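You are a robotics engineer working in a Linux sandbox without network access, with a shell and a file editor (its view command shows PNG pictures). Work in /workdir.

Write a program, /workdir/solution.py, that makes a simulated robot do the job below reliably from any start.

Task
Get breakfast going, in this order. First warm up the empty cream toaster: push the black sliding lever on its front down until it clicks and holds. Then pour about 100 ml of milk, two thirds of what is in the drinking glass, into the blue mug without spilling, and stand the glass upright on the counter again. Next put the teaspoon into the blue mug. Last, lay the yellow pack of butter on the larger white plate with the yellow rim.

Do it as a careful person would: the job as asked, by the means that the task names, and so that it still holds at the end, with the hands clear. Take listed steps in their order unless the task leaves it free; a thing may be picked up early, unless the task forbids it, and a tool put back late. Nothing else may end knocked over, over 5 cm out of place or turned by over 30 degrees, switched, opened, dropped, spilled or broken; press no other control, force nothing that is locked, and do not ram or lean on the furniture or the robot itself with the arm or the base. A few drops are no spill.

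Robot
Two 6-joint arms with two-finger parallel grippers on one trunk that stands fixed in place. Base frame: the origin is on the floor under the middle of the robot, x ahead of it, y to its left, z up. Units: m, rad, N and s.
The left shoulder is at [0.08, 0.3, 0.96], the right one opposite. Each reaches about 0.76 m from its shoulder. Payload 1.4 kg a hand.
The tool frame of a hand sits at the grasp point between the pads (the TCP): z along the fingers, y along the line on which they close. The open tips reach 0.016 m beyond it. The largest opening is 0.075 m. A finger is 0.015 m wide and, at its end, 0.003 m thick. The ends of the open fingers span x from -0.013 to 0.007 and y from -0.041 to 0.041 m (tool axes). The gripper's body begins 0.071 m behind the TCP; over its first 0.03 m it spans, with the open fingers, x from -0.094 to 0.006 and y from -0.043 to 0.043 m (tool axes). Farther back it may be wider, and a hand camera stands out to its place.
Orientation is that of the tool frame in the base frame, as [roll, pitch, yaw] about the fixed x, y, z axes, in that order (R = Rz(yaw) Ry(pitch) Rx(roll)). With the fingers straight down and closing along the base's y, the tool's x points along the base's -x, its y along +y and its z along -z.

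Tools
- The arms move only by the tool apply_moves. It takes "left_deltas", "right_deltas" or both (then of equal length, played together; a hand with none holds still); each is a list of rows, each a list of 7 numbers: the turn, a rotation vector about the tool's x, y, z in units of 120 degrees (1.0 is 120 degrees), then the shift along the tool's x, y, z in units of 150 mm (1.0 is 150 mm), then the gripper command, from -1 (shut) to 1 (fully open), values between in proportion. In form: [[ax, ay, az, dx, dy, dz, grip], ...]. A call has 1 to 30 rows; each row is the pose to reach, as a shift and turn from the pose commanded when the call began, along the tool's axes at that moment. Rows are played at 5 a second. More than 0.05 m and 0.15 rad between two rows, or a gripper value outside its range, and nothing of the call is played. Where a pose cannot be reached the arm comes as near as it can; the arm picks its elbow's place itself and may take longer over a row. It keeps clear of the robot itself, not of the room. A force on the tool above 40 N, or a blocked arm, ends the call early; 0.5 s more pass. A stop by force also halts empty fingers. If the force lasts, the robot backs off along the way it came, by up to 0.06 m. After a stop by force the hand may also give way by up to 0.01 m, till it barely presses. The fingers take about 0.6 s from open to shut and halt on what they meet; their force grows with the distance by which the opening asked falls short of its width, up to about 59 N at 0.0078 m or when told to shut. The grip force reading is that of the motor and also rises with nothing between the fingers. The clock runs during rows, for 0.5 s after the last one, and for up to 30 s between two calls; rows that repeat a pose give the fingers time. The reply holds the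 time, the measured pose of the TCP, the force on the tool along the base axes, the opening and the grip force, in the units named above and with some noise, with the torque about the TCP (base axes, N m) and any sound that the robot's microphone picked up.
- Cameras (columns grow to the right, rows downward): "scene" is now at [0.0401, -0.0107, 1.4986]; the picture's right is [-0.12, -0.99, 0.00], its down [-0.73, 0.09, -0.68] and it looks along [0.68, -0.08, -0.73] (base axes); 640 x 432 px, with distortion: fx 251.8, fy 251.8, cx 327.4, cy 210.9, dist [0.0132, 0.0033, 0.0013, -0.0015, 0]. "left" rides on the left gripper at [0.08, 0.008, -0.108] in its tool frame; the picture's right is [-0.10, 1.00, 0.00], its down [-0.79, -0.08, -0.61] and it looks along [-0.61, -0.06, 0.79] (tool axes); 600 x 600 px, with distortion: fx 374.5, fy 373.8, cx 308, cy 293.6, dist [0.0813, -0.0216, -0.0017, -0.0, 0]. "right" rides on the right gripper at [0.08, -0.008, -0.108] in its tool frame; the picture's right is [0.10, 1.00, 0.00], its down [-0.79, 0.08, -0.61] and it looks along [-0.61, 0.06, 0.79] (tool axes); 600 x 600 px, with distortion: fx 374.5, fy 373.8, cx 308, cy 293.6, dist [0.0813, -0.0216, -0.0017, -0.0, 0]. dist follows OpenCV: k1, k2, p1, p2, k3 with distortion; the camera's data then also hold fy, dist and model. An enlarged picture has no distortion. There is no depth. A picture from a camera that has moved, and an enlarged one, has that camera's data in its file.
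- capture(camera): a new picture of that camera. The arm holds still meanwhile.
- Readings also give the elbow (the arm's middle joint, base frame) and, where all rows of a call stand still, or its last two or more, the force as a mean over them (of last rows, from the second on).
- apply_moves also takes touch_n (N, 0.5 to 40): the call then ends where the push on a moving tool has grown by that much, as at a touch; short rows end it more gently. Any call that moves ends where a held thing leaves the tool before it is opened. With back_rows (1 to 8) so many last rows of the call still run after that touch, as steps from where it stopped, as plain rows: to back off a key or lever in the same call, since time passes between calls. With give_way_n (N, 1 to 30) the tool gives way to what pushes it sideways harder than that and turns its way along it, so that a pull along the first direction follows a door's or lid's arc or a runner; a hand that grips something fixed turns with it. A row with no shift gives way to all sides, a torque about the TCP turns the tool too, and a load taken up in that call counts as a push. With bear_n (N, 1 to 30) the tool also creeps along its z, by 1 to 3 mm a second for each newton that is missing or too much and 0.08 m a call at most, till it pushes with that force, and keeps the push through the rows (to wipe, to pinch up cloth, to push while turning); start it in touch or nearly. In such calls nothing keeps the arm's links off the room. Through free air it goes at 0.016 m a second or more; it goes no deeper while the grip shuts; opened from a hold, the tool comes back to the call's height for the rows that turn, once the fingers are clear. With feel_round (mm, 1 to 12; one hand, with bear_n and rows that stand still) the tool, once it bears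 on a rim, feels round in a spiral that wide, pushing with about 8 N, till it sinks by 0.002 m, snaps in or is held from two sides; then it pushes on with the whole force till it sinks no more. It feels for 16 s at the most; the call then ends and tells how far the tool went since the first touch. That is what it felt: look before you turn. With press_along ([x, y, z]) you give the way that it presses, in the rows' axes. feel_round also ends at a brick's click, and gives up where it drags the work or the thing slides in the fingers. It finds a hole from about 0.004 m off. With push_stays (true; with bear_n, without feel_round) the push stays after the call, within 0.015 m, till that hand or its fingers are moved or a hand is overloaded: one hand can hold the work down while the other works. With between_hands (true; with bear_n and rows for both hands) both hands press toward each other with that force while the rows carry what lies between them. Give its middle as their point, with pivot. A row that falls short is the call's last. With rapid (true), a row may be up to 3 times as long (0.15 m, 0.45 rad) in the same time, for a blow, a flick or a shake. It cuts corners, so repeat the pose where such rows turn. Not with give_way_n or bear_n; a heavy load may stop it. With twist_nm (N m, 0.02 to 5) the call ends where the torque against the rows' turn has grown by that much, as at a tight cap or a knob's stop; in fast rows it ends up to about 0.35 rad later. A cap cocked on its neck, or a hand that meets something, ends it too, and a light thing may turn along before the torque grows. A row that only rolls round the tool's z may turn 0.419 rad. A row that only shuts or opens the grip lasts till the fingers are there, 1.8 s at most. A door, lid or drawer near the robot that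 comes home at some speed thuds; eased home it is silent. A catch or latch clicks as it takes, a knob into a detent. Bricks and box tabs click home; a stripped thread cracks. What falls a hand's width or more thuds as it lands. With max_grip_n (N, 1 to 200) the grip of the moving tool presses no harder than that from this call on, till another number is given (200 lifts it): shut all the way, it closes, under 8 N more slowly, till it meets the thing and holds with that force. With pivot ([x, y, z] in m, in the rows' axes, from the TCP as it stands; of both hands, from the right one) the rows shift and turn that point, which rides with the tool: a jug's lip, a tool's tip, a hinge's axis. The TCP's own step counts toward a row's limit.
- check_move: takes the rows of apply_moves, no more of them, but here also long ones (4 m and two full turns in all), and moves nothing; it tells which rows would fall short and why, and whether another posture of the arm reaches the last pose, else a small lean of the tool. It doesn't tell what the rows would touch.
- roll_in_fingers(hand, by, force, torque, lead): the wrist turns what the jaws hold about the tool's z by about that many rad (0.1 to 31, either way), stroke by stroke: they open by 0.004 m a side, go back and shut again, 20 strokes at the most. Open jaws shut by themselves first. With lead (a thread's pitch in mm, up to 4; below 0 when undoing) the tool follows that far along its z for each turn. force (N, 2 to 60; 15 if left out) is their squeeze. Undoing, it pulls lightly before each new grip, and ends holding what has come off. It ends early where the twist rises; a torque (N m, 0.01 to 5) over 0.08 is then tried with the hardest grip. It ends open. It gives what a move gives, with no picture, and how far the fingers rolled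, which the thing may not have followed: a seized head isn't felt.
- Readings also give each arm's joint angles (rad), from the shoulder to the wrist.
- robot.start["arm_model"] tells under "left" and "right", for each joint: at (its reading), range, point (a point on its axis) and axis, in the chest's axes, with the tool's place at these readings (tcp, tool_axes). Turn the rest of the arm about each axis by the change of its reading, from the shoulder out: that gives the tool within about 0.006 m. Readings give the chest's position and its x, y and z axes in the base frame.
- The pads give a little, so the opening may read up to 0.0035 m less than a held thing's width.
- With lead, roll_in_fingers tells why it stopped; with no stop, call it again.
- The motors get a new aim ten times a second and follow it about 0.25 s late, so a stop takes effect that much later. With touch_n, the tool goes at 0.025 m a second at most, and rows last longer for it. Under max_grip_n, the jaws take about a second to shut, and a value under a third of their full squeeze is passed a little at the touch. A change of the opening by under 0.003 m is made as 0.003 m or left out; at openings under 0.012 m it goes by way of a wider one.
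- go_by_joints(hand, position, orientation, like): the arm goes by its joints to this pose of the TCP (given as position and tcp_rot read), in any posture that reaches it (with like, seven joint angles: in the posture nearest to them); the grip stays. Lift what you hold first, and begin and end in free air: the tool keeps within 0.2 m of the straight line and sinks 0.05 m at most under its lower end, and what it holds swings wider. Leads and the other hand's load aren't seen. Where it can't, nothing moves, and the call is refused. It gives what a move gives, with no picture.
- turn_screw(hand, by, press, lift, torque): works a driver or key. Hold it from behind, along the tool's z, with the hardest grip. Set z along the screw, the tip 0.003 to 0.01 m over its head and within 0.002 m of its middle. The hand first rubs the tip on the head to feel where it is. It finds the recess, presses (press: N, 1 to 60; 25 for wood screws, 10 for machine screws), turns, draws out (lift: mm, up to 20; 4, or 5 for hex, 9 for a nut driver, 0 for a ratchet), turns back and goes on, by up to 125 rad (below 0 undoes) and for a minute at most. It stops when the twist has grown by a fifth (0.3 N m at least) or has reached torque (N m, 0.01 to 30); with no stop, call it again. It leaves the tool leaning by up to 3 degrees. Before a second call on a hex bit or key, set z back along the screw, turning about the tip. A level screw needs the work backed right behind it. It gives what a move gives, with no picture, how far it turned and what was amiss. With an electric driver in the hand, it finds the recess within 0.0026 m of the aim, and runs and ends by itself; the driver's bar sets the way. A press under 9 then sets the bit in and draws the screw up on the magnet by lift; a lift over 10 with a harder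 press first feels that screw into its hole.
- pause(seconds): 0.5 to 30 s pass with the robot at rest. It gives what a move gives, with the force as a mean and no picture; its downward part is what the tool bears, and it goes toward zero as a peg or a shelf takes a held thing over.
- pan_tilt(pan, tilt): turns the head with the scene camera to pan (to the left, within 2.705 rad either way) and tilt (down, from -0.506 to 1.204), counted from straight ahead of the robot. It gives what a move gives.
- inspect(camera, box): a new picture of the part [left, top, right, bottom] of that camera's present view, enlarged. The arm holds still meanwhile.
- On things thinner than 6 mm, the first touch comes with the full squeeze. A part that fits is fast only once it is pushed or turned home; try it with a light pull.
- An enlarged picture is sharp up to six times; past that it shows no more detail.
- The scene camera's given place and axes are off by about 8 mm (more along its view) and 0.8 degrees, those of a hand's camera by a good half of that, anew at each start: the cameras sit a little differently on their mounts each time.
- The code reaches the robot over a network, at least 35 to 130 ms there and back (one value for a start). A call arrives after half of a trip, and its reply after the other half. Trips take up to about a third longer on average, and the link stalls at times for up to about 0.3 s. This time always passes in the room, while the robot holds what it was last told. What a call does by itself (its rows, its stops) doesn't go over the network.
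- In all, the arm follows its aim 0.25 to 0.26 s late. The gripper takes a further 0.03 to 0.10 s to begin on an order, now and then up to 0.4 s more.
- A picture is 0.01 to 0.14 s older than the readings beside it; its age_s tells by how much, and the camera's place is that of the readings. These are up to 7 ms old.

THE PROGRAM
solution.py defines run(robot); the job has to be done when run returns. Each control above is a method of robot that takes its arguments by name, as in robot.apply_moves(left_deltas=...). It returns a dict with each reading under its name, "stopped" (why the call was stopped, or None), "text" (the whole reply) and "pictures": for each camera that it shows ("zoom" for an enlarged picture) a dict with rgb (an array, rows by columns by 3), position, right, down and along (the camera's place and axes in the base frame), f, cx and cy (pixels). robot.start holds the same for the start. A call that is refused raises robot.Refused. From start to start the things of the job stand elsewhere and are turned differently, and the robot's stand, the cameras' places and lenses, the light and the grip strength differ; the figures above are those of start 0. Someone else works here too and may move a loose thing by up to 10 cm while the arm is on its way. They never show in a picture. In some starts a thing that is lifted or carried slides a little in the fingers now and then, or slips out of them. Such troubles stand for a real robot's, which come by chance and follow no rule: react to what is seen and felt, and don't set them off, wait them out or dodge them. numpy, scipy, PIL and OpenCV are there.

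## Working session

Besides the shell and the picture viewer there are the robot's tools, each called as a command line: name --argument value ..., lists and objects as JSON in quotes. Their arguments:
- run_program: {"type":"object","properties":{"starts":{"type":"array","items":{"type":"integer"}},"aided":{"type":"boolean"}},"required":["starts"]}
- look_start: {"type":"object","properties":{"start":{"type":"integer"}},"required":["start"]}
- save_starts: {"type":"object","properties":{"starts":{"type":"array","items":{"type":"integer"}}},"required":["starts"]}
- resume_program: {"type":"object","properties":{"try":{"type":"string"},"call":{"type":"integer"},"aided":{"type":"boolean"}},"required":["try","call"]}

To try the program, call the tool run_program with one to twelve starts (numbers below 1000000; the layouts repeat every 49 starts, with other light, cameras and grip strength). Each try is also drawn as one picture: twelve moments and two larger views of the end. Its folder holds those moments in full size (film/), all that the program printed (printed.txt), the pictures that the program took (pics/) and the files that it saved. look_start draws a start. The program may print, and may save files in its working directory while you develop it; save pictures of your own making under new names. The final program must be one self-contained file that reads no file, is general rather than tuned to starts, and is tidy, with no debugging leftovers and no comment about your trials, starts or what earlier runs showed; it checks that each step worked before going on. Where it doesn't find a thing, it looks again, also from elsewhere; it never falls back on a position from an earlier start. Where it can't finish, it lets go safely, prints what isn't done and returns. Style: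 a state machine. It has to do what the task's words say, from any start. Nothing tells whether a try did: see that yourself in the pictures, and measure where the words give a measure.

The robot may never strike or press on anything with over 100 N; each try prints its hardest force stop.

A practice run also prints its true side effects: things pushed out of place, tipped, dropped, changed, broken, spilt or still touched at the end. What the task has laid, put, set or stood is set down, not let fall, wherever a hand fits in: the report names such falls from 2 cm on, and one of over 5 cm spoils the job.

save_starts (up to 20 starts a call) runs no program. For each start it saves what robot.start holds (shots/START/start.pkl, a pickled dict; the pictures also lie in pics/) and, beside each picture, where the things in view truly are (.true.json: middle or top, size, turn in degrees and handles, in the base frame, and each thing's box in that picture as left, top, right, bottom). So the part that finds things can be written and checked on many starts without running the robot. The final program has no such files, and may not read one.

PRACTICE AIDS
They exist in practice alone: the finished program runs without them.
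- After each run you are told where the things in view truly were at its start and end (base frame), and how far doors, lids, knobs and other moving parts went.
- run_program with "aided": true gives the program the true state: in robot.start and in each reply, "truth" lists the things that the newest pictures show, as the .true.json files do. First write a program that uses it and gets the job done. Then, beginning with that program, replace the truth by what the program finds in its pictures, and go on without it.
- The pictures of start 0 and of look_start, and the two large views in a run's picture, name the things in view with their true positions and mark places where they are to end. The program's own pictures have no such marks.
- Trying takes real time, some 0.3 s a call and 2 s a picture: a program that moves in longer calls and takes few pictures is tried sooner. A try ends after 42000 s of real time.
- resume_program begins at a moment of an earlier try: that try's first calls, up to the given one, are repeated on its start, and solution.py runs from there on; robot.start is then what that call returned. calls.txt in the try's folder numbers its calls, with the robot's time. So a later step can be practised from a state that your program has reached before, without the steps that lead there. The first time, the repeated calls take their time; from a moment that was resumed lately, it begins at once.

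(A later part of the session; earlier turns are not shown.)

View /tmp/a.png

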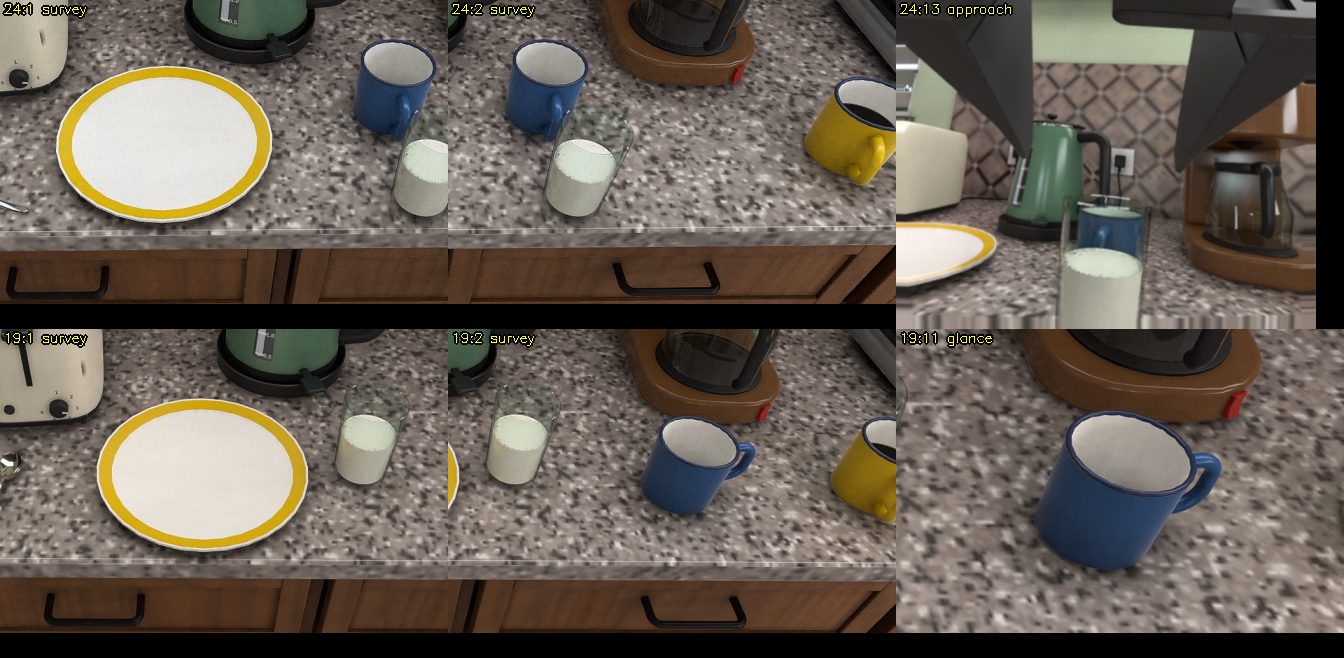

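```bash
cd /workdir && ls && wc -l src/*.py && cat src/60_plans.py
```

```text
dev
pics
runs
shots
solution.py
src
start0
   144 src/00_base.py
   201 src/10_view.py
    42 src/20_plate.py
    66 src/21_spoon.py
   192 src/22_solids.py
    46 src/23_toaster.py
   113 src/30_kin.py
   123 src/40_room.py
   273 src/50_arm.py
   248 src/60_plans.py
   490 src/70_job.py
  1938 total


# ---------------------------------------------------------------- plans
def cheapest(cost, what):
    if not np.isfinite(cost).any():
        raise Trouble(f"there is no way to {what}")
    return int(np.argmin(cost))


def risk(arm, stages, room, opening, wanted, least, load=None):
    """For rows of poses: the cost of coming near the room or the end of the reach, without limit where they won't do."""
    slack = np.minimum.reduce([arm.slack(T) for T in stages])
    cost, able = np.full(len(slack), np.inf), np.flatnonzero(slack > 0.006)
    for T in stages:
        if len(able):
            clear = arm.gap(T[able], room, opening, load)
            cost[able] = np.maximum(np.where(np.isinf(cost[able]), 0, cost[able]), np.maximum(1 - clear / wanted, 0) ** 2)
            cost[able[clear < least]] = np.inf
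            able = able[clear >= least]
    return cost + 0.5 * np.clip(1 - slack / 0.025, 0, 1) ** 2


def plan_press(arm, toaster, room):
    """The pose of the shut hand whose fingertips rest on the raised lever."""
    swings, dips = combinations(degrees(-20, 20, 5), degrees(15, 45, 2.5))
    R = tool_axes(bearing(-toaster[:3, 0]) + swings, dips)
    poses = pose(carry(toaster, (0.012, 0, LEVER_TOP)) - R @ TIP, R)
    stages = [shifted(poses, height * UP) for height in (0.012, -LEVER_TRAVEL)]
    cost = risk(arm, stages, room.without("toaster", "lever"), 0, 0.03, 0.005)
    return poses[cheapest(cost + 0.5 * np.abs(swings) + np.abs(dips - 0.6), "reach the lever")]


def glass_contents():
    """Even cells of the glass's inside, in the frame of its foot, and their volumes in ml."""
    x, y, h = combinations(np.linspace(-1, 1, 41), np.linspace(-1, 1, 41), np.arange(0.0005, GLASS_HEIGHT - GLASS_FLOOR, 0.001))
    bore, inside = BORE + BORE_TAPER * h, np.hypot(x, y) <= 1
    return np.column_stack([x * bore, y * bore, h + GLASS_FLOOR])[inside], 1e3 * (0.05 * bore[inside]) ** 2


def milk_volume(depth):
    return 1e6 * np.pi * depth * (BORE ** 2 + BORE * BORE_TAPER * depth + (BORE_TAPER * depth) ** 2 / 3)


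def tilt_keeping(volume):
    """The tilt at which so many ml stand level with the glass's lip."""
    cells, volumes = glass_contents()
    tilts, lip = degrees(0, 90, 2), np.array([BORE + BORE_TAPER * (GLASS_HEIGHT - GLASS_FLOOR), 0, GLASS_HEIGHT])
    kept = [volumes[(cells - lip) @ (-np.sin(tilt), 0, np.cos(tilt)) < 0].sum() for tilt in tilts]
    return np.interp(-volume, -np.array(kept), tilts)


def pouring(mug, toward, spin, tilt, brim):
    """The glass's frame, spun about its axis and tilted toward a bearing, with its lip over the mug from the tilt `brim` on."""
    toward, spin = np.broadcast_arrays(toward, spin)
    early = np.clip(brim - 0.1, 0.5, 1.1)
    height = np.interp(tilt, [0, early, early + 0.35], [0.055, (0.029 + 0.011 / np.cos(early)) / np.tan(early), 0.024])
    ahead = min(-0.012, height * np.tan(tilt) - MUG_RADIUS - 0.011 / np.cos(tilt))
    R = turn(np.multiply.outer(toward, UP)) @ turn([0, tilt, 0])
    lip = mug + ahead * heading(toward) + (MUG_HEIGHT + height) * UP
    return pose(lip - R @ (GLASS_RADIUS, 0, GLASS_HEIGHT), R @ turn(np.multiply.outer(spin, UP)))


def plan_pour(arm, grasp, start, mug, room, brim, last):
    """The bearing to pour toward, the glass's spin and their cost, for a hand at `grasp` in the glass's frame that comes from `start`."""
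    toward, aside = combinations(degrees(-180, 170, 10), np.concatenate([degrees(-100, -30, 10), degrees(30, 100, 10)]))
    spin = aside - bearing(grasp[:3, 2])
    glasses = [pouring(mug, toward, spin, tilt, brim) for tilt in (last + 0.05, brim, brim / 2, 0)]
    stream = turned(mug, lambda r, h: beyond(r - 0.018, h - MUG_HEIGHT - 0.025))
    cost = risk(arm, [glass @ grasp for glass in glasses], Room(room, stream=stream), 2 * GLASS_RADIUS, 0.025, 0.006)
    able = np.flatnonzero(np.isfinite(cost))
    for glass in glasses if len(able) else []:
        cost[able] += np.where(gap(glass[able], glass_balls(), room) > 0.007, 0, np.inf)
        cost[able] += np.maximum(1 - gap(glass[able], glass_balls(), room.without("mug", "counter")) / 0.03, 0) ** 2
    cost += 0.1 * np.abs(wrap(toward + aside - bearing(start[:3, 2]))) + 0.7 * np.linalg.norm((glasses[-1] @ grasp - start)[:, :3, 3], axis=1)
    best = np.argmin(cost)
    return toward[best], spin[best], cost[best]


def plan_glass_grasp(arm, foot, mug, room, brim, last):
    """The hand's pose round the glass, chosen so that it can also pour."""
    options, swings = [], degrees(-80, 80, 5)
    for height, dip in zip(*combinations([0.055, 0.067], degrees(22, 46, 6))):
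        R = tool_axes(bearing(foot - arm.kinematics.base) + swings, dip)
        poses = pose(foot + height * UP - 0.002 * R[..., 2], R)
        stages = [poses, backed(poses, NEAR / 2), backed(poses, NEAR), shifted(poses, 0.03 * UP)]
        cost = risk(arm, stages, room, OPEN, 0.02, 0.004) + 0.2 * np.abs(swings)
        best = np.argmin(cost)
        if np.isfinite(cost[best]):
            pour = plan_pour(arm, shifted(poses[best], -foot), poses[best], mug, room, brim, last)[2]
            options.append((cost[best] + pour + 0.5 * dip + 4 * height, poses[best]))
    return options[cheapest(np.array([cost for cost, _ in options]), "take the glass and pour")][1]


def pinches(frame, pitches, leans, skews):
    """Tool axes that close across a lying thing's length: pitched along it, leaning across it and skewed to it."""
    pitch, lean, skew, flip = combinations(pitches, leans, skews, [0, np.pi])
    about = lambda axis, angle: turn(np.outer(angle, np.eye(3)[axis]))
    return frame[:3, :3] @ about(2, skew) @ about(0, lean) @ about(1, pitch) @ about(2, flip) @ tool_axes(0, np.pi / 2), pitch, lean, skew


def lowered(R, point, opening, floor):
    """Poses whose fingertips are just over the floor's height, with their pads round a point."""
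    ends = np.vstack([finger_points(opening, side)[::9] for side in (-1, 1)])
    poses = pose(point - R @ (-0.002, 0, 0.008), R)
    poses[:, :3, 3] += R[..., 2] * ((floor - carry(poses, ends)[..., 2].min(1)) / np.minimum(R[:, 2, 2], -0.1))[:, None]
    return poses


def plan_spoon_grasp(arm, spoon, room, floor):
    """The hand's pose round the neck of the lying spoon, best with the handle free for the other hand, and its cost."""
    R, pitch, lean, skew = pinches(spoon, degrees(-55, 55, 5), degrees(-30, 30, 5), degrees(-20, 20, 10))
    poses = lowered(R, carry(spoon, NECK), PINCH, spoon[2, 3] + floor)
    bowl = np.arctan2(R[..., 0] @ spoon[:3, 0], R[..., 2] @ spoon[:3, 0])
    cost = 0.3 * pitch ** 2 + 3 * lean ** 2 + 3 * skew ** 2 + 3 * ((bowl > np.radians(-69)) & (bowl < np.radians(99)))
    room = Room(room, counter=lambda p: p[..., 2] - COUNTER + 0.015).without("spoon", *["plate"] * bool(spoon[2, 3] > COUNTER))
    cost += risk(arm, [poses, backed(poses, NEAR / 2), backed(poses, NEAR), shifted(poses, 0.03 * UP)], room, PINCH, 0.015, 0.002)
    best = np.argmin(cost)
    return poses[best], cost[best]


def pinched(spoon):
    """The frame that a spoon with this frame between open fingers takes when they shut on its neck."""
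    R = turn(np.cross(spoon[:3, 0], unit(spoon[:3, 0] * (1, 0, 1)))) @ spoon[:3, :3]
    return pose(carry(spoon, NECK) * (1, 0, 1), R) @ pose(-NECK)


def plan_dip(arm, spoon, mug, room):
    """For a spoon with this frame in the hand: the hand's poses over the mug and with the bowl at its floor, and their cost."""
    swings, dips, rolls = combinations(degrees(-60, 60, 15), degrees(15, 80, 5), degrees(-100, 100, 20))
    R = tool_axes(bearing(mug - arm.kinematics.base) + swings, dips, rolls)
    axis = R @ spoon[:3, 0]
    steep = np.arcsin(np.clip(-axis[:, 2], -1, 1))
    tips = mug + (MUG_FLOOR + 0.006) * UP + axis * (1, 1, 0) * 0.03 / np.maximum(-axis[:, 2:], 0.5)
    inside, over = (pose(tip - R @ carry(spoon, SPOON_TIP), R) for tip in (tips, mug + (MUG_HEIGHT + 0.02) * UP))
    cost = np.where(steep > 0.93, 2 * (steep - 1.08) ** 2 + 0.2 * np.abs(swings) + 0.2 * np.abs(rolls), np.inf)
    able = np.flatnonzero(steep > 0.93)
    cost[able] += risk(arm, [inside[able], over[able], backed(inside[able], NEAR)], room, 2 * PINCH, 0.02, 0.004)
    best = np.argmin(cost)
    return over[best], inside[best], cost[best]


def spoon_holds(along, angles):
    """Frames of the spoon in a hand that holds its faces at a place along it, the bowl so far turned from the fingers toward the camera."""
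    middle = (along, 0, np.interp(along, SPOON_HANDLE[:, 0], SPOON_HANDLE[:, 1]))
    lengthwise = [np.array([[0, side, 0], [0, 0, side], [1, 0, 0]]) for side in (1, -1)]
    return [pose((-0.005, 0, 0.003), turn([0, angle, 0]) @ R) @ pose(-np.array(middle)) for angle in angles for R in lengthwise]


def blindness(arm, poses):
    """The cost of poses from which the hand's camera sees too little of the stone to locate it."""
    rays = np.column_stack(combinations(np.linspace(-0.7, 0.7, 7), np.linspace(-0.7, -0.1, 5), [1.0]))
    cameras, grid = poses @ arm.mount, arm.map.grid
    rays, heights = unit(rays) @ np.swapaxes(cameras[:, :3, :3], 1, 2), cameras[:, 2, 3] - COUNTER
    spots = cameras[:, None, :3, 3] - rays * heights[:, None, None] / np.minimum(rays[..., 2:], -0.01)
    stone = sample(arm.map.stony.astype(np.float32), (spots[..., 1::-1] - grid.low[::-1]) / grid.cell) * (rays[..., 2] < -0.22)
    return np.maximum(1 - stone.mean(1) / 0.3, 0) + 15 * np.maximum(0.11 - heights, 0)


def plan_pass(giver, taker, holds, plate, room):
    """The giver's pose, and the spoon's frame in the taker's hand, for handing the spoon over low above the plate; or None."""
    swings, dips, rolls = combinations(degrees(-50, 70, 10), degrees(0, 70, 10), degrees(-110, 110, 10))
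    R = tool_axes(bearing(plate - taker.kinematics.base) - np.sign(taker.kinematics.base[1]) * swings, dips, rolls)
    own, options = giver.solid(giver.pose, 0), []
    for hold, price in holds:
        relative = giver.load.frame @ inverse(hold)
        apart = gap(giver.pose @ np.array([backed(relative, back) for back in (0, NEAR / 2, NEAR)]), hand_balls(2 * PINCH), Room(hand=own)).min()
        for back, side, height in zip(*combinations([0.02, 0.06, 0.1], [-0.04, 0, 0.04], [0.07, 0.1, 0.13])) if apart > 0.003 else []:
            takes = pose(plate + (-back, side, height) - R @ hold[:3, 3], R)
            gives = takes @ inverse(relative)
            able = np.flatnonzero((taker.slack(takes) > 0.015) & (giver.slack(gives) > 0.015))
            cost = price + 3 * (back + abs(side)) + 0.5 * (back > 0.08) + 4 * height + max(1 - apart / 0.012, 0) + 0.15 * np.abs(swings[able])
            options += [(value, gives[k], takes[k], hold) for value, k in zip(cost, able)]
    if not options:
        return None
    cost, gives, takes, holds = (np.array(column) for column in zip(*options))
    cost += blindness(giver, gives) + blindness(taker, takes)
    best, least = None, np.inf
    for batch in np.array_split(np.argsort(cost), len(cost) // 300 + 1):
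        if cost[batch[0]] > least - 0.1:
            break
        total = cost[batch] + risk(giver, [gives[batch], backed(gives[batch], NEAR)], room, PINCH, 0.025, 0.01, giver.load)
        total += risk(taker, [takes[batch], backed(takes[batch], NEAR)], room, 2 * PINCH, 0.025, 0.01)
        if total.min() < least:
            best, least = batch[total.argmin()], total.min()
    return None if best is None else (gives[best], holds[best])


def plan_laying(arm, load, plate, room, facing=None):
    """The hand's pose that lays a load on the plate, if asked with its x toward a bearing, and its cost."""
    yaw, short, tilt = combinations(degrees(-180, 170, 10), [0, 0.015, 0.03], degrees(0, 18, 6))
    away = heading(bearing(plate - arm.kinematics.base))
    frames = pose(plate - np.outer(short, away), turn(np.outer(tilt, np.cross(away, UP))) @ turn(np.outer(yaw, UP)))
    frames[:, 2, 3] -= gap(frames, load.shape, Room(plate=room["plate"]))
    poses = frames @ inverse(load.frame)
    lenient = Room(room, plate=lambda p: room["plate"](p) + 0.015, counter=lambda p: room["counter"](p) + 0.01)
    cost = risk(arm, [poses, shifted(poses, 0.025 * UP), backed(poses, NEAR)], lenient, OPEN, 0.02, 0.008) + 12 * short + 8 * tilt ** 2
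    cost += 0.1 * np.abs(wrap(bearing(poses[:, :3, 2]) - bearing(away))) if facing is None else np.abs(wrap(yaw - facing))
    best = np.argmin(cost)
    return poses[best], cost[best]


def plan_butter_grasp(arm, butter, plate, room):
    """The hand's pose round the lying butter from which it can also lay it on the plate, and its cost."""
    R, pitch, lean, _ = pinches(butter, degrees(-55, 55, 5), degrees(-20, 20, 4), degrees(-12, 12, 6))
    poses = lowered(R, carry(butter, (0, 0, 0.02)), OPEN, butter[2, 3] + 0.006)
    corners = carry(inverse(poses) @ butter, np.column_stack(combinations(np.linspace(-0.05, 0.05, 21), [-0.031, 0.031], np.linspace(0, 0.04, 9))))
    near = (corners[..., 2] < 0.018) & (corners[..., 0] < 0.01) & (corners[..., 0] > 0.66 * corners[..., 2] - 0.023)
    low, high = np.where(near, corners[..., 1], 1).min(1), np.where(near, corners[..., 1], -1).max(1)
    poses[:, :3, 3] += R[..., 1] * ((low + high) / 2)[:, None]
    play = (OPEN - high + low) / 2
    cost = np.where((play > 0.002) & (play < 0.01), 0.3 * pitch ** 2 + 200 * (0.0065 - play) + 2 * lean ** 2, np.inf)
    room = room.without("butter")
    lenient = Room(room, counter=lambda p: room["counter"](p) + 0.015).without("spoon", *["plate"] * bool(butter[2, 3] > COUNTER))
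    able = np.flatnonzero(np.isfinite(cost))
    cost[able] += risk(arm, [poses[able], backed(poses[able], NEAR), shifted(poses[able], 0.03 * UP)], lenient, OPEN, 0.018, 0.003)
    best = (None, np.inf)
    for k in np.argsort(cost)[:150]:
        if cost[k] < best[1]:
            total = cost[k] + plan_laying(arm, Load("butter", inverse(poses[k]) @ butter, butter), plate, room)[1]
            best = min(best, (poses[k], total), key=lambda option: option[1])
    return best


def plan_turn(arm, butter, plate, room):
    """For butter that no hand can take: the shut hand's pose at its near side, and the push that turns it into a better lie."""
    inward = butter[:3, 1] * np.sign((butter[:3, 3] - arm.kinematics.base) @ butter[:3, 1])
    swings, dips = combinations(degrees(-30, 30, 10), degrees(25, 55, 10))
    R, push, room, options = tool_axes(bearing(inward) + swings, dips), 0.04 * inward, room.without("butter"), []
    lenient = Room(room, counter=lambda p: room["counter"](p) + 0.01).without("spoon")
    for end in (0.034 * butter[:3, 0], -0.034 * butter[:3, 0]):
        poses = pose(butter[:3, 3] + end - BUTTER[1] / 2 * inward + 0.014 * UP - R @ TIP, R)
        cost = risk(arm, [backed(poses, NEAR), poses, shifted(poses, push)], lenient, 0, 0.02, 0.004) + 0.3 * np.abs(swings) + 0.3 * dips
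        after = nudged(butter, np.concatenate([0.4 * push, 0.5 * unit(np.cross(end, push))]))
        if gap(after, butter_balls(), room.without("counter", "spoon")) > 0.003:
            options.append((cost.min() + min(plan_butter_grasp(arm, after, plate, room)[1], 10), poses[cost.argmin()]))
    return options[cheapest(np.array([cost for cost, _ in options]), "take the butter")][1], push


def plan_rest(arm, room):
    """The hand's pose that sets its load down where it came from, or as near to that as there is room."""
    load = arm.load
    x, y, yaw = combinations(np.linspace(0, 0.08, 5), np.linspace(-0.08, 0.08, 9), degrees(-40, 40, 20))
    frames = pose(load.home[:3, 3] + np.column_stack([x, y, 0 * x]), turn(np.outer(yaw, UP)) @ load.home[:3, :3])
    poses, away = frames @ inverse(load.frame), np.hypot(x, y)
    room = room.without("counter", *["plate"] * bool(load.home[2, 3] > COUNTER + 0.002))
    cost = risk(arm, [poses, backed(poses, NEAR)], room, arm.entered, 0.012, 0.0) + 20 * away + np.abs(yaw)
    cost[(gap(frames, load.shape, room) < 0) | ((away > 0) & ~arm.map.bare(frames[:, :3, 3]))] = np.inf
    return poses[cheapest(cost, f"set the {load.name} down")]
```

```bash
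cd /workdir && cat src/00_base.py src/40_room.py
```

```text
"""Breakfast: start the toaster, pour milk into the blue mug, put the teaspoon into it and lay the butter on the plate.

The head's camera maps the counter and finds the things by their known shapes. The hands' cameras locate
themselves on that map, since the joints are soft. `Job`, at the end of the file, is the state machine.
"""
import time

import cv2
import numpy as np
from scipy import ndimage, optimize
from scipy.spatial import distance
from scipy.spatial.transform import Rotation

# ---------------------------------------------------------------- sizes of the things (m)
COUNTER = 0.89
PLATE_RADIUS, PLATE_FLOOR = 0.125, 0.007
RING_RADIUS, RING_HEIGHT = 0.1145, 0.0137
MUG_RADIUS, MUG_HEIGHT, MUG_FLOOR = 0.041, 0.080, 0.005
GLASS_HEIGHT, GLASS_RADIUS = 0.110, 0.034
GLASS_FLOOR, BORE, BORE_TAPER = 0.008, 0.0281, 0.044  # the inside: its floor's height, its radius there, its widening
BUTTER = np.array([0.100, 0.062, 0.040])
SPOON_HANDLE = np.array([[-0.069, 0.0020, 0.0032], [-0.060, 0.0012, 0.0042], [-0.040, 0.0024, 0.0037],  # along, height, half width
                         [-0.015, 0.0076, 0.0025], [0.010, 0.0116, 0.0020], [0.023, 0.0117, 0.0020]])
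SPOON_BOWL = np.array([0.0468, 0.0097, 0.0137, 0.0218])  # along, height, half width, half length
SPOON_TIP, NECK = np.array([0.0686, 0.0, 0.0097]), np.array([0.0, 0.0, 0.01])
TOASTER = np.array([0.27, 0.17, 0.19])
LEVER_TRAVEL, LEVER_TOP, LEVER_OUT = 0.076, 0.160, 0.022
OPEN, PINCH = 0.075, 0.024
NEAR = 0.05  # the last stretch to a grasp, and the first away from it, runs along the fingers
FINGER = np.array([[0.016, 0.005, -0.009, 0.003], [0.0, 0.007, -0.020, 0.005], [-0.013, 0.007, -0.029, 0.008],  # z, both x, thickness
                   [-0.035, 0.008, -0.043, 0.018], [-0.055, 0.009, -0.060, 0.028], [-0.067, 0.009, -0.090, 0.030]])
RAIL = np.array([[x, y, z] for x in (0.01, -0.094) for y in (-0.07, 0.07) for z in (-0.062, -0.105)])
TIP = np.array([0.004, 0.0, 0.016])  # the corner of the fingers' ends that is nearest to the camera
CAMERA = np.array([0.09, 0.0, -0.122])
UP = np.array([0.0, 0.0, 1.0])


class Trouble(Exception):
    """A step did not work."""


# ---------------------------------------------------------------- geometry
def unit(v):
    v = np.asarray(v, float)
    return v / np.linalg.norm(v, axis=-1, keepdims=True)


def turn(vector):
    return Rotation.from_rotvec(np.asarray(vector, float)).as_matrix()


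def turn_vector(R):
    return Rotation.from_matrix(R).as_rotvec()


def pose(position=(0, 0, 0), R=np.eye(3)):
    position, R = np.asarray(position, float), np.asarray(R)
    T = np.zeros(np.broadcast_shapes(position.shape[:-1], R.shape[:-2]) + (4, 4))
    T[..., :3, :3], T[..., :3, 3], T[..., 3, 3] = R, position, 1
    return T


def carry(T, points):
    """Points given in frame T, in the frame that T is given in."""
    return np.asarray(points, float) @ np.swapaxes(T[..., :3, :3], -1, -2) + (T[..., None, :3, 3] if T.ndim > 2 else T[:3, 3])


def nudged(T, step):
    """T shifted by step[:3] and turned about its origin by step[3:], both in base axes."""
    return pose(T[:3, 3] + step[:3], turn(step[3:]) @ T[:3, :3])


def shifted(T, shift):
    return pose(shift) @ T


def backed(T, distance):
    """The hand's poses drawn back along their fingers."""
    return T @ pose((0, 0, -distance))


def inverse(T):
    return np.linalg.inv(T)


def between(first, second):
    """The step that nudges the first pose into the second."""
    return np.concatenate([second[:3, 3] - first[:3, 3], turn_vector(second[:3, :3] @ first[:3, :3].T)])


def moved(first, second):
    """How far a thing's ends have gone between two of its frames."""
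    step = between(first, second)
    return np.linalg.norm(step[:3]) + 0.06 * np.linalg.norm(step[3:])


def combinations(*choices):
    """Each choice as a flat array, over all their combinations."""
    return [grid.ravel() for grid in np.meshgrid(*choices, indexing="ij")]


def degrees(first, last, step):
    return np.radians(np.arange(first, last + step / 2, step))


def heading(angle):
    return np.stack([np.cos(angle), np.sin(angle), np.zeros_like(angle)], -1)


def bearing(v):
    return np.arctan2(v[..., 1], v[..., 0])


def wrap(angle):
    return (angle + np.pi) % (2 * np.pi) - np.pi


def on_counter(xy, height=0.0):
    return np.array([xy[0], xy[1], COUNTER + height])


def lying(x, height=0.0):
    """A level frame from its place and bearing."""
    return pose(on_counter(x, height), turn(UP * x[2]))


def simplex(cost, x, steps):
    corners = np.asarray(x, float) + np.vstack([np.zeros(len(x)), np.diag(steps)])
    return optimize.minimize(cost, x, method="Nelder-Mead", options=dict(initial_simplex=corners, xatol=1e-4, fatol=1e-3))


def circle(radius, height=0.0, count=72):
    return radius * heading(np.arange(count) * 2 * np.pi / count) + height * UP


def tool_axes(azimuth, dip, roll=0.0):
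    """Fingers point toward azimuth and dip below the level; without roll the camera is on the lower side."""
    azimuth, dip, roll = np.broadcast_arrays(*(np.asarray(a, float) for a in (azimuth, dip, roll)))
    z = heading(azimuth) * np.cos(dip)[..., None] - UP * np.sin(dip)[..., None]
    y = heading(azimuth + np.pi / 2)
    x = np.cross(y, z)
    c, s = np.cos(roll)[..., None], np.sin(roll)[..., None]
    return np.stack([c * x + s * y, c * y - s * x, z], -1)



# ---------------------------------------------------------------- what is in the way: each solid is a function that gives distances to it
def beyond(*excess):
    return np.sqrt(sum(np.maximum(e, 0) ** 2 for e in excess)) + np.minimum(np.maximum.reduce(excess), 0)


def block(T, low, high):
    middle, half = (np.array(high) + low) / 2, (np.array(high) - low) / 2
    return lambda p: beyond(*np.moveaxis(np.abs((p - T[:3, 3]) @ T[:3, :3] - middle) - half, -1, 0))


def turned(foot, profile):
    """A round solid on the counter, from the distance to its profile."""
    return lambda p: profile(np.hypot(p[..., 0] - foot[0], p[..., 1] - foot[1]), p[..., 2] - COUNTER)


def union(*solids):
    return lambda p: np.minimum.reduce([solid(p) for solid in solids])


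def plate_height(radius):
    return np.interp(radius, [0.08, PLATE_RADIUS], [PLATE_FLOOR, 0.018])


def plate_solid(frame):
    return turned(frame[:3, 3], lambda r, h: beyond(r - PLATE_RADIUS, h - plate_height(r)))


def glass_solid(frame):
    return turned(frame[:3, 3], lambda r, h: beyond(r - GLASS_RADIUS, h - GLASS_HEIGHT))


def mug_solid(frame, handles):
    foot = frame[:3, 3]
    cup = turned(foot, lambda r, h: np.minimum(beyond(np.abs(r - MUG_RADIUS + 0.002) - 0.002, h - MUG_HEIGHT), beyond(r - MUG_RADIUS, h - MUG_FLOOR)))
    return union(cup, *[block(lying([*foot[:2], angle]), (MUG_RADIUS, -0.012, 0.015), (0.081, 0.012, 0.074)) for angle in handles])


def butter_solid(frame):
    return block(frame, BUTTER * (-0.5, -0.5, 0), BUTTER * (0.5, 0.5, 1))


def spoon_solid(frame):
    return block(frame, (-0.07, -0.014, 0), (0.07, 0.014, 0.014))


def toaster_solid(frame):
    body = block(frame, (-TOASTER[0] + 0.025, -TOASTER[1] / 2 + 0.025, 0), (-0.025, TOASTER[1] / 2 - 0.025, TOASTER[2] - 0.025))
    return union(lambda p: body(p) - 0.025, block(frame, (0, -0.04, 0.024), (0.013, 0.042, 0.05)))


def lever_solid(toaster, drop):
    return block(toaster, (0, -0.018, LEVER_TOP - drop - 0.012), (LEVER_OUT, 0.018, LEVER_TOP - drop))


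class Room(dict):
    """The solids by name."""

    def without(self, *names):
        return Room({name: solid for name, solid in self.items() if name not in names})

    def distance(self, points):
        return union(*self.values())(points)

    def clutter(self, counter_map):
        """Whatever else stands on the counter: the columns that hide the stone from the head and are no known solid."""
        grid, eye = Grid((0.3, -0.85), (1.0, 0.6), 0.01), counter_map.eye
        levels, feet = np.arange(32)[:, None, None, None] * grid.cell, grid.points()
        shadows = eye + (feet + levels * UP - eye) * (eye[2] - COUNTER) / (eye[2] - COUNTER - levels)
        stone = counter_map.bare(shadows)
        known = self.without("counter").distance(feet + (eye - feet) * levels[:20] / (eye[2] - COUNTER)).min(0) < 0.015
        on_top = np.maximum.accumulate(ndimage.binary_opening(stone[0], np.ones((1, 5))), axis=0)
        columns = np.minimum.accumulate(~stone, axis=0) & on_top & ~known
        columns = ndimage.binary_opening(columns, np.ones((3, 3, 3)))
        field = (ndimage.distance_transform_edt(~columns) - 1) * grid.cell if columns.any() else np.ones(columns.shape)
        return lambda p: ndimage.map_coordinates(field, np.moveaxis((p - on_counter(grid.low))[..., [2, 0, 1]], -1, 0) / grid.cell, order=1, cval=1.0)


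def balls(points, radius):
    points = np.reshape(points, (-1, 3))
    return np.column_stack([points, np.full(len(points), radius)])


def carried(T, shape):
    return np.column_stack([carry(T, shape[:, :3]), shape[:, 3]])


def glass_balls():
    rings = [circle(GLASS_RADIUS, height, 12) for height in (0, GLASS_HEIGHT)]
    return np.vstack([balls(rings, 0), balls(np.outer([0.034, 0.055, 0.076], UP), GLASS_RADIUS)])


def spoon_balls():
    along = np.linspace(-0.066, 0.02, 8)
    handle = np.column_stack([along, np.zeros(8), np.interp(along, SPOON_HANDLE[:, 0], SPOON_HANDLE[:, 1])])
    return np.vstack([balls(handle, 0.002), balls([[x, y, 0.008] for x in (0.038, 0.06) for y in (-0.005, 0.005)], 0.008)])


def butter_balls():
    return balls(np.column_stack(combinations(np.linspace(-0.5, 0.5, 5), np.linspace(-0.5, 0.5, 3), [0, 1])) * BUTTER, 0)


def finger_points(opening, side):
    depths = np.linspace(FINGER[0, 0], FINGER[-1, 0], 9)
    front, back, thickness = (np.interp(-depths, -FINGER[:, 0], FINGER[:, k]) for k in (1, 2, 3))
    return np.concatenate([np.column_stack([front + (back - front) * across, side * (opening / 2 + out * thickness), depths])
                           for across, out in ((0, 0), (0, 1), (0.5, 0), (0.5, 1), (1, 0), (1, 1))])


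def hand_balls(opening):
    """The hand as balls in the tool frame. They grow with their distance from the tips, as the doubt about their place does."""
    body = np.column_stack(combinations(np.linspace(-0.079, -0.009, 4), np.linspace(-0.032, 0.032, 4), [-0.086]))
    hand = np.vstack([balls([finger_points(opening, side) for side in (-1, 1)], 0), balls(body, 0.016),
                      balls([[-0.044, 0, z] for z in (-0.12, -0.15)], 0.033), balls([[x, 0, -0.115] for x in (0.01, 0.035, 0.06)], 0.008),
                      balls([CAMERA + (0, y, 0) for y in (-0.008, 0.008)], 0.016)])
    hand[:, 3] += 0.04 * np.maximum(np.hypot(hand[:, 0], hand[:, 2]) - 0.03, 0)
    return hand


def gap(T, shape, room):
    """How far a shape of balls, carried by each of the poses, stays from the room's solids."""
    return (room.distance(carry(T, shape[:, :3])) - shape[:, 3]).min(-1)
```

```bash
cd /workdir && cat src/50_arm.py
```

```text
# ---------------------------------------------------------------- moving
def rows_along(path, step):
    """Lists of poses for the calls that follow a path, at most `step` (m) apart, setting off and coming to rest gently."""
    moves = np.array([between(a, b) for a, b in zip(path, path[1:])])
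    lengths = np.maximum(np.linalg.norm(moves[:, :3], axis=1), np.linalg.norm(moves[:, 3:], axis=1) / 3.5) + 1e-9
    run = np.concatenate([[0], np.cumsum(lengths)])
    calls = int(np.ceil(run[-1] / step / 24))
    count = int(np.ceil(run[-1] / step / calls)) + 2
    pace = np.minimum(np.minimum(np.arange(count) + 1, count - np.arange(count)), 3)
    for call in range(calls):
        places = np.interp((call + np.cumsum(pace) / pace.sum()) / calls * run[-1], run, np.arange(len(run)))
        poses = [nudged(path[k], (place - k) * moves[k]) for place in places for k in [min(int(place), len(moves) - 1)]]
        yield poses + poses[-1:]


class Load:
    """A held thing: its frame in the tool frame, and the frame that it was picked up from, if it was."""

    KINDS = dict(glass=(glass_balls(), 1.8), spoon=(spoon_balls(), 0.2), butter=(butter_balls(), 2.45))  # shape, weight (N)

    def __init__(self, name, frame, home):
        self.name, self.frame, self.home = name, frame, home
        self.shape, self.weight = self.KINDS[name]

    def fill(self, volume):
        """Sets the weight for so many ml of milk."""
        self.weight = self.KINDS[self.name][1] + 0.01 * volume

    @property
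    def balls(self):
        return carried(self.frame, self.shape)


def straight(first, last, count=6):
    return [nudged(first, share * between(first, last)) for share in np.linspace(0, 1, count)]


class Arm:
    """One arm, moved and read in the frame of the counter's map."""

    FAST, STEADY, SLOW = 0.03, 0.014, 0.005

    def __init__(self, robot, side):
        self.robot, self.side = robot, side
        self.kinematics = Kinematics(robot.start["arm_model"][side], np.array(robot.start["chest position"]))
        self.error = PoseError(self.kinematics)
        self.note(robot.start)
        self.aim, self.asked = self.read, OPEN
        self.given_mount = self.mount = inverse(self.read) @ View(robot.start["pictures"][side]).T
        self.map, self.calibrated = None, False
        self.load = self.dropped = None
        self.entered = None  # the opening with which the fingers went round a thing, till they have drawn back

    def note(self, reply):
        self.read = pose(reply[f"{self.side}_position"], Rotation.from_euler("xyz", reply[f"{self.side}_tcp_rot"]).as_matrix())
        self.opening, self.force = reply[f"{self.side}_opening"], np.array(reply[f"{self.side}_contact_force"])

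    @property
    def pose(self):
        return self.error.true(self.read)

    def play(self, aims, touching=False, **options):
        """One call through poses as the motors read them. A stop is trouble unless a touch is expected."""
        moves = [inverse(self.aim) @ aim for aim in aims]
        rows = [[*turn_vector(move[:3, :3]) / np.radians(120), *move[:3, 3] / 0.15, 2 * self.asked / OPEN - 1] for move in moves]
        reply = self.robot.apply_moves(**{f"{self.side}_deltas": [[float(value) for value in row] for row in rows]}, **options)
        self.note(reply)
        slipped = self.load and (self.opening < 0.0002 or "left the tool" in str(reply["stopped"]))
        if slipped:
            self.dropped, self.load = self.load, None
        astray = not touching and np.linalg.norm((aims[-1] - self.bearing_load(self.read))[:3, 3]) > 0.04
        self.aim = self.bearing_load(self.read) if reply["stopped"] or astray else aims[-1]
        if slipped:
            raise Trouble(f"the {self.dropped.name} slipped out of the fingers")
        if astray or reply["stopped"] and not touching:
            raise Trouble(f"the {self.side} arm fell short: {reply['stopped'] or 'out of its reach'}")
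        return reply

    def grip(self, opening, **options):
        self.asked = opening
        self.play([self.aim] * 5, **options)

    def glide(self, aims, step):
        for poses in rows_along([self.aim, *aims], step):
            self.play(poses)

    def bearing_load(self, read):
        """What to ask for so that the hand, sagging under its load, comes to this reading."""
        if self.load is None:
            return read
        return self.kinematics.bent(read, self.kinematics.give(read, self.load.balls[:, :3].mean(0), self.load.weight * UP))

    def command(self, T):
        return self.bearing_load(self.error.read(T))

    def follow(self, path, step):
        self.glide([self.command(T) for T in path], step)

    def proceed(self, path, step):
        """Follows a path that begins at the present goal, and keeps the correction that was made there."""
        aims = [self.command(T) for T in path]
        self.glide([nudged(aim, between(aims[0], self.aim)) for aim in aims[1:]], step)

    def urged(self, goal, share=1.0):
        """The present command, with what the joints lack of the goal added to it."""
        now, wanted = self.kinematics.solve(np.array([self.read, self.error.read(goal)]))[0]
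        return self.kinematics.bent(self.aim, share * (wanted - now))

    def settle(self, goal, within):
        """Makes up for what friction leaves of the way to the goal."""
        for _ in range(4):
            miss = between(self.read, self.error.read(goal))
            if max(np.linalg.norm(miss[:3]), 0.12 * np.linalg.norm(miss[3:])) < within:
                return
            if np.linalg.norm(miss[:3]) > 0.025 or np.linalg.norm(miss[3:]) > 0.12:
                raise Trouble(f"the {self.side} arm is held up")
            self.play([self.urged(goal, 0.8)] * 2)

    def go(self, goal, step, within=None):
        self.follow([goal], step)
        if within:
            self.settle(goal, within)

    def enter(self, goal):
        """Goes the last stretch to a grasp."""
        self.entered = self.asked
        self.proceed([backed(goal, NEAR), goal], self.SLOW)
        self.look()
        self.settle(goal, 0.0025)

    def let_go(self):
        """Opens the fingers as wide as they came, and draws them back."""
        self.load = None
        self.grip(self.entered)
        self.entered = None
        self.glide([backed(self.aim, NEAR)], self.SLOW)

    def slack(self, T):
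        return self.kinematics.slack(shifted(T, -self.error.shift))

    def stand_off(self, T, distance, rise=0.0):
        """The pose drawn back along the fingers and raised, and brought toward the shoulder as far as the reach needs it."""
        T, pulls = shifted(backed(T, distance), rise * UP), np.linspace(0, 0.08, 17)
        poses = shifted(T, np.outer(pulls, -heading(bearing(T[:3, 3] - self.kinematics.base))))
        return poses[np.argmax(np.minimum(self.slack(poses), 0.008) - 0.02 * pulls)]

    def parts(self):
        """The arm as convex parts, each a set of points."""
        corners = np.column_stack(combinations(*[[-1, 1]] * 3))
        hand = [finger_points(self.opening, -1), finger_points(self.opening, 1), RAIL,
                corners * (0.03, 0.03, 0.05) + (-0.044, 0, -0.15), corners * (0.06, 0.014, 0.012) + (0.045, 0, -0.12)]
        joints = [self.kinematics.base, *self.kinematics.solve(self.pose)[2]]
        hand += [self.load.balls[:, :3]] if self.load else []
        return [carry(self.pose, part) for part in hand] + [np.vstack([0.04 * corners + a, 0.04 * corners + b]) for a, b in zip(joints, joints[1:])]

    def solid(self, T, opening):
        """The hand and the wrist at a pose, as a solid for the other arm to keep clear of."""
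        shape = np.vstack([carried(T, hand_balls(opening)), balls(self.kinematics.solve(T)[2][1:], 0.045)])
        return lambda p: (distance.cdist(p.reshape(-1, 3), shape[:, :3]) - shape[:, 3]).min(1).reshape(p.shape[:-1]) - 0.003

    def gap(self, T, room, opening=None, load=None):
        """How far the arm, with the hand at each of these poses, stays from the room's solids."""
        shape = hand_balls(self.opening if opening is None else opening)
        joints = self.kinematics.solve(T)[2]
        forearm = [joints[..., :1, :] * share + joints[..., 1:2, :] * (1 - share) for share in (0.25, 0.5)]
        links = room.distance(np.concatenate([joints[..., 1:, :]] + forearm, -2)).min(-1) - 0.045
        return np.minimum(gap(T, shape if load is None else np.vstack([shape, load.balls]), room), links)

    def route(self, stops, level):
        """Poses through the stops: by the joints, or straight where the load has to stay level."""
        path = [stops[0]]
        for first, last in zip(stops, stops[1:]):
            a, b = self.kinematics.solve(np.array([first, last]))[0]
            count = 2 + int(np.linalg.norm((last - first)[:3, 3]) / 0.02 + np.abs(b - a).max() / 0.15)
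            if level:
                path += straight(first, last, count)[1:]
            else:
                path += [self.kinematics.chain(q)[0] for q in np.linspace(a, b, count)[1:-1]] + [last]

    def way(self, start, goal, room, level=False):
        """The shortest of some detours that keeps clear of the room, and by how much it misses the wanted clearance."""
        ends = self.gap(np.array([start, goal]), room, load=self.load)
        aside = lambda T, back, up: shifted(T, up * UP - back * heading(bearing(T[:3, 3] - self.kinematics.base)))
        middle = self.route([start, goal], level)
        middle, detours = middle[len(middle) // 2], [[]]
        for back, up in sorted(zip(*combinations([0, 0.05, 0.1, 0.18], [0, 0.04, 0.08, 0.13, 0.19])), key=lambda d: np.hypot(*d))[1:]:
            raised = [aside(T, back, up) for T in (start, middle, goal)]
            detours += [raised[1:2], raised[:1], raised[2:], raised[::2]]
        best = (None, -np.inf)
        for stops in detours:
            if all(self.slack(T) > 0.004 for T in stops):
                path = self.route([start, *stops, goal], level)
                apart = np.linalg.norm(path[:, None, :3, 3] - np.array([start, goal])[:, :3, 3], axis=-1)
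                wanted = np.minimum((np.minimum(ends, 0.02) - 0.003 + 0.2 * apart).min(1), 0.03)
                spare = (self.gap(path, room, load=self.load) - wanted).min()
                if spare > best[1] and self.slack(path[1:]).min() > min(self.slack(path[[0, -1]]).min(), 0) - 0.001:
                    best = (path, spare)
                if best[1] >= 0:
                    break
        return best

    def travel(self, goal, room, step=FAST, level=False):
        path, spare = self.way(self.pose, goal, room, level)
        if spare < -0.015:
            raise Trouble(f"the {self.side} arm has no free way")
        self.follow(path[1:], step)

    def picture(self, calibrating):
        time.sleep(0.3)
        view = View(self.robot.capture(camera=self.side)["pictures"][self.side])
        self.read = view.T @ inverse(self.given_mount)
        if calibrating:
            self.calibrate(view)
        view.T = self.mount
        view.hide([RAIL, finger_points(self.opening, -1), finger_points(self.opening, 1)], 3 if self.calibrated else 20)
        return view

    def look(self, calibrating=False):
        """A view of the hand's camera. Where it shows the stone it also tells where the hand truly is; a surprise is looked at twice."""
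        for _ in range(2):
            view = self.picture(calibrating)
            free, spread = view.free.copy(), self.error.spread(self.read)
            view.hide([self.load.balls[:, :3]] if self.load else [], 8)
            found, view.free = self.map.locate(view, self.pose, self.mount, spread), free
            if not found or found[0] @ np.linalg.solve(spread, found[0]) < 25:
                break
        if found:
            self.error.learn(self.read, *found)
        view.T = self.pose @ self.mount
        return view

    def calibrate(self, view):
        """Corrects the camera's mount from a view that shows the open fingertips against something light."""
        tips, seen = TIP + np.outer([-1, 1], [0, self.opening / 2 + 0.002, 0]), []
        for column, row in np.int32(view.project(tips, self.given_mount)):
            patch = cv2.resize(view.grey[row - 32:row + 48, column - 40:column + 40], None, fx=4, fy=4, interpolation=cv2.INTER_CUBIC)
            dark = cv2.morphologyEx((patch < np.mean(np.percentile(patch, (5, 90)))).astype(np.uint8), cv2.MORPH_OPEN, np.ones((9, 9)))
            finger = [pixels_of(part) for part in blobs(dark, 2000) if part[-1].any() and not part[0].any()]
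            if not finger:
                return
            top = finger[0][:, 1].min()
            end = finger[0][finger[0][:, 1] < top + 40]
            if np.ptp(end[:, 0]) > 80:
                return
            seen.append(np.array([end[end[:, 1] < top + 10, 0].mean() + 0.5, top]) / 4 - 0.5 + (column - 40, row - 32))
        misfit = lambda step: np.concatenate([(view.project(tips, nudged(self.given_mount, step)) - seen).ravel() / 0.4, step[:3] / 0.004, step[3:] / 0.008])
        best = optimize.least_squares(misfit, np.zeros(6), x_scale=0.01)
        if best.cost < 15:
            self.mount, self.calibrated = nudged(self.given_mount, best.x), True

    def choose(self, poses, cost, room, least, opening=None, load=None):
        """The index of the cheapest of these poses that is in reach and clear of the room, or None."""
        order = np.argsort(cost)
        order = order[self.slack(poses[order]) > 0.008]
        for batch in np.array_split(order, len(order) // 100 + 1):
            free = batch[self.gap(poses[batch], room, opening, load) > least] if len(batch) else batch
            if len(free):
                return free[0]
        return None

    def vantage(self, point, room, dip, distance, rise=0.25, swing=0.0):
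        """A pose whose camera sees the point from about this distance, `rise` rad above the picture's middle."""
        swings, dips, far = combinations(degrees(-45, 45, 15), degrees(20, 85, 5), distance * np.array([1, 1.1, 1.25, 1.5]))
        R = tool_axes(bearing(point - self.kinematics.base) + swings, dips)
        spot = carry(self.mount, np.outer(far, [0, -np.sin(rise), np.cos(rise)]))
        poses = pose(point - np.einsum("nij,nj->ni", R, spot), R)
        best = self.choose(poses, np.abs(swings - swing) + np.abs(dips - dip) + 2 * (far / distance - 1), room, 0.02, OPEN, self.load)
        if best is None:
            raise Trouble(f"the {self.side} hand finds no place to look from")
        return poses[best]
```

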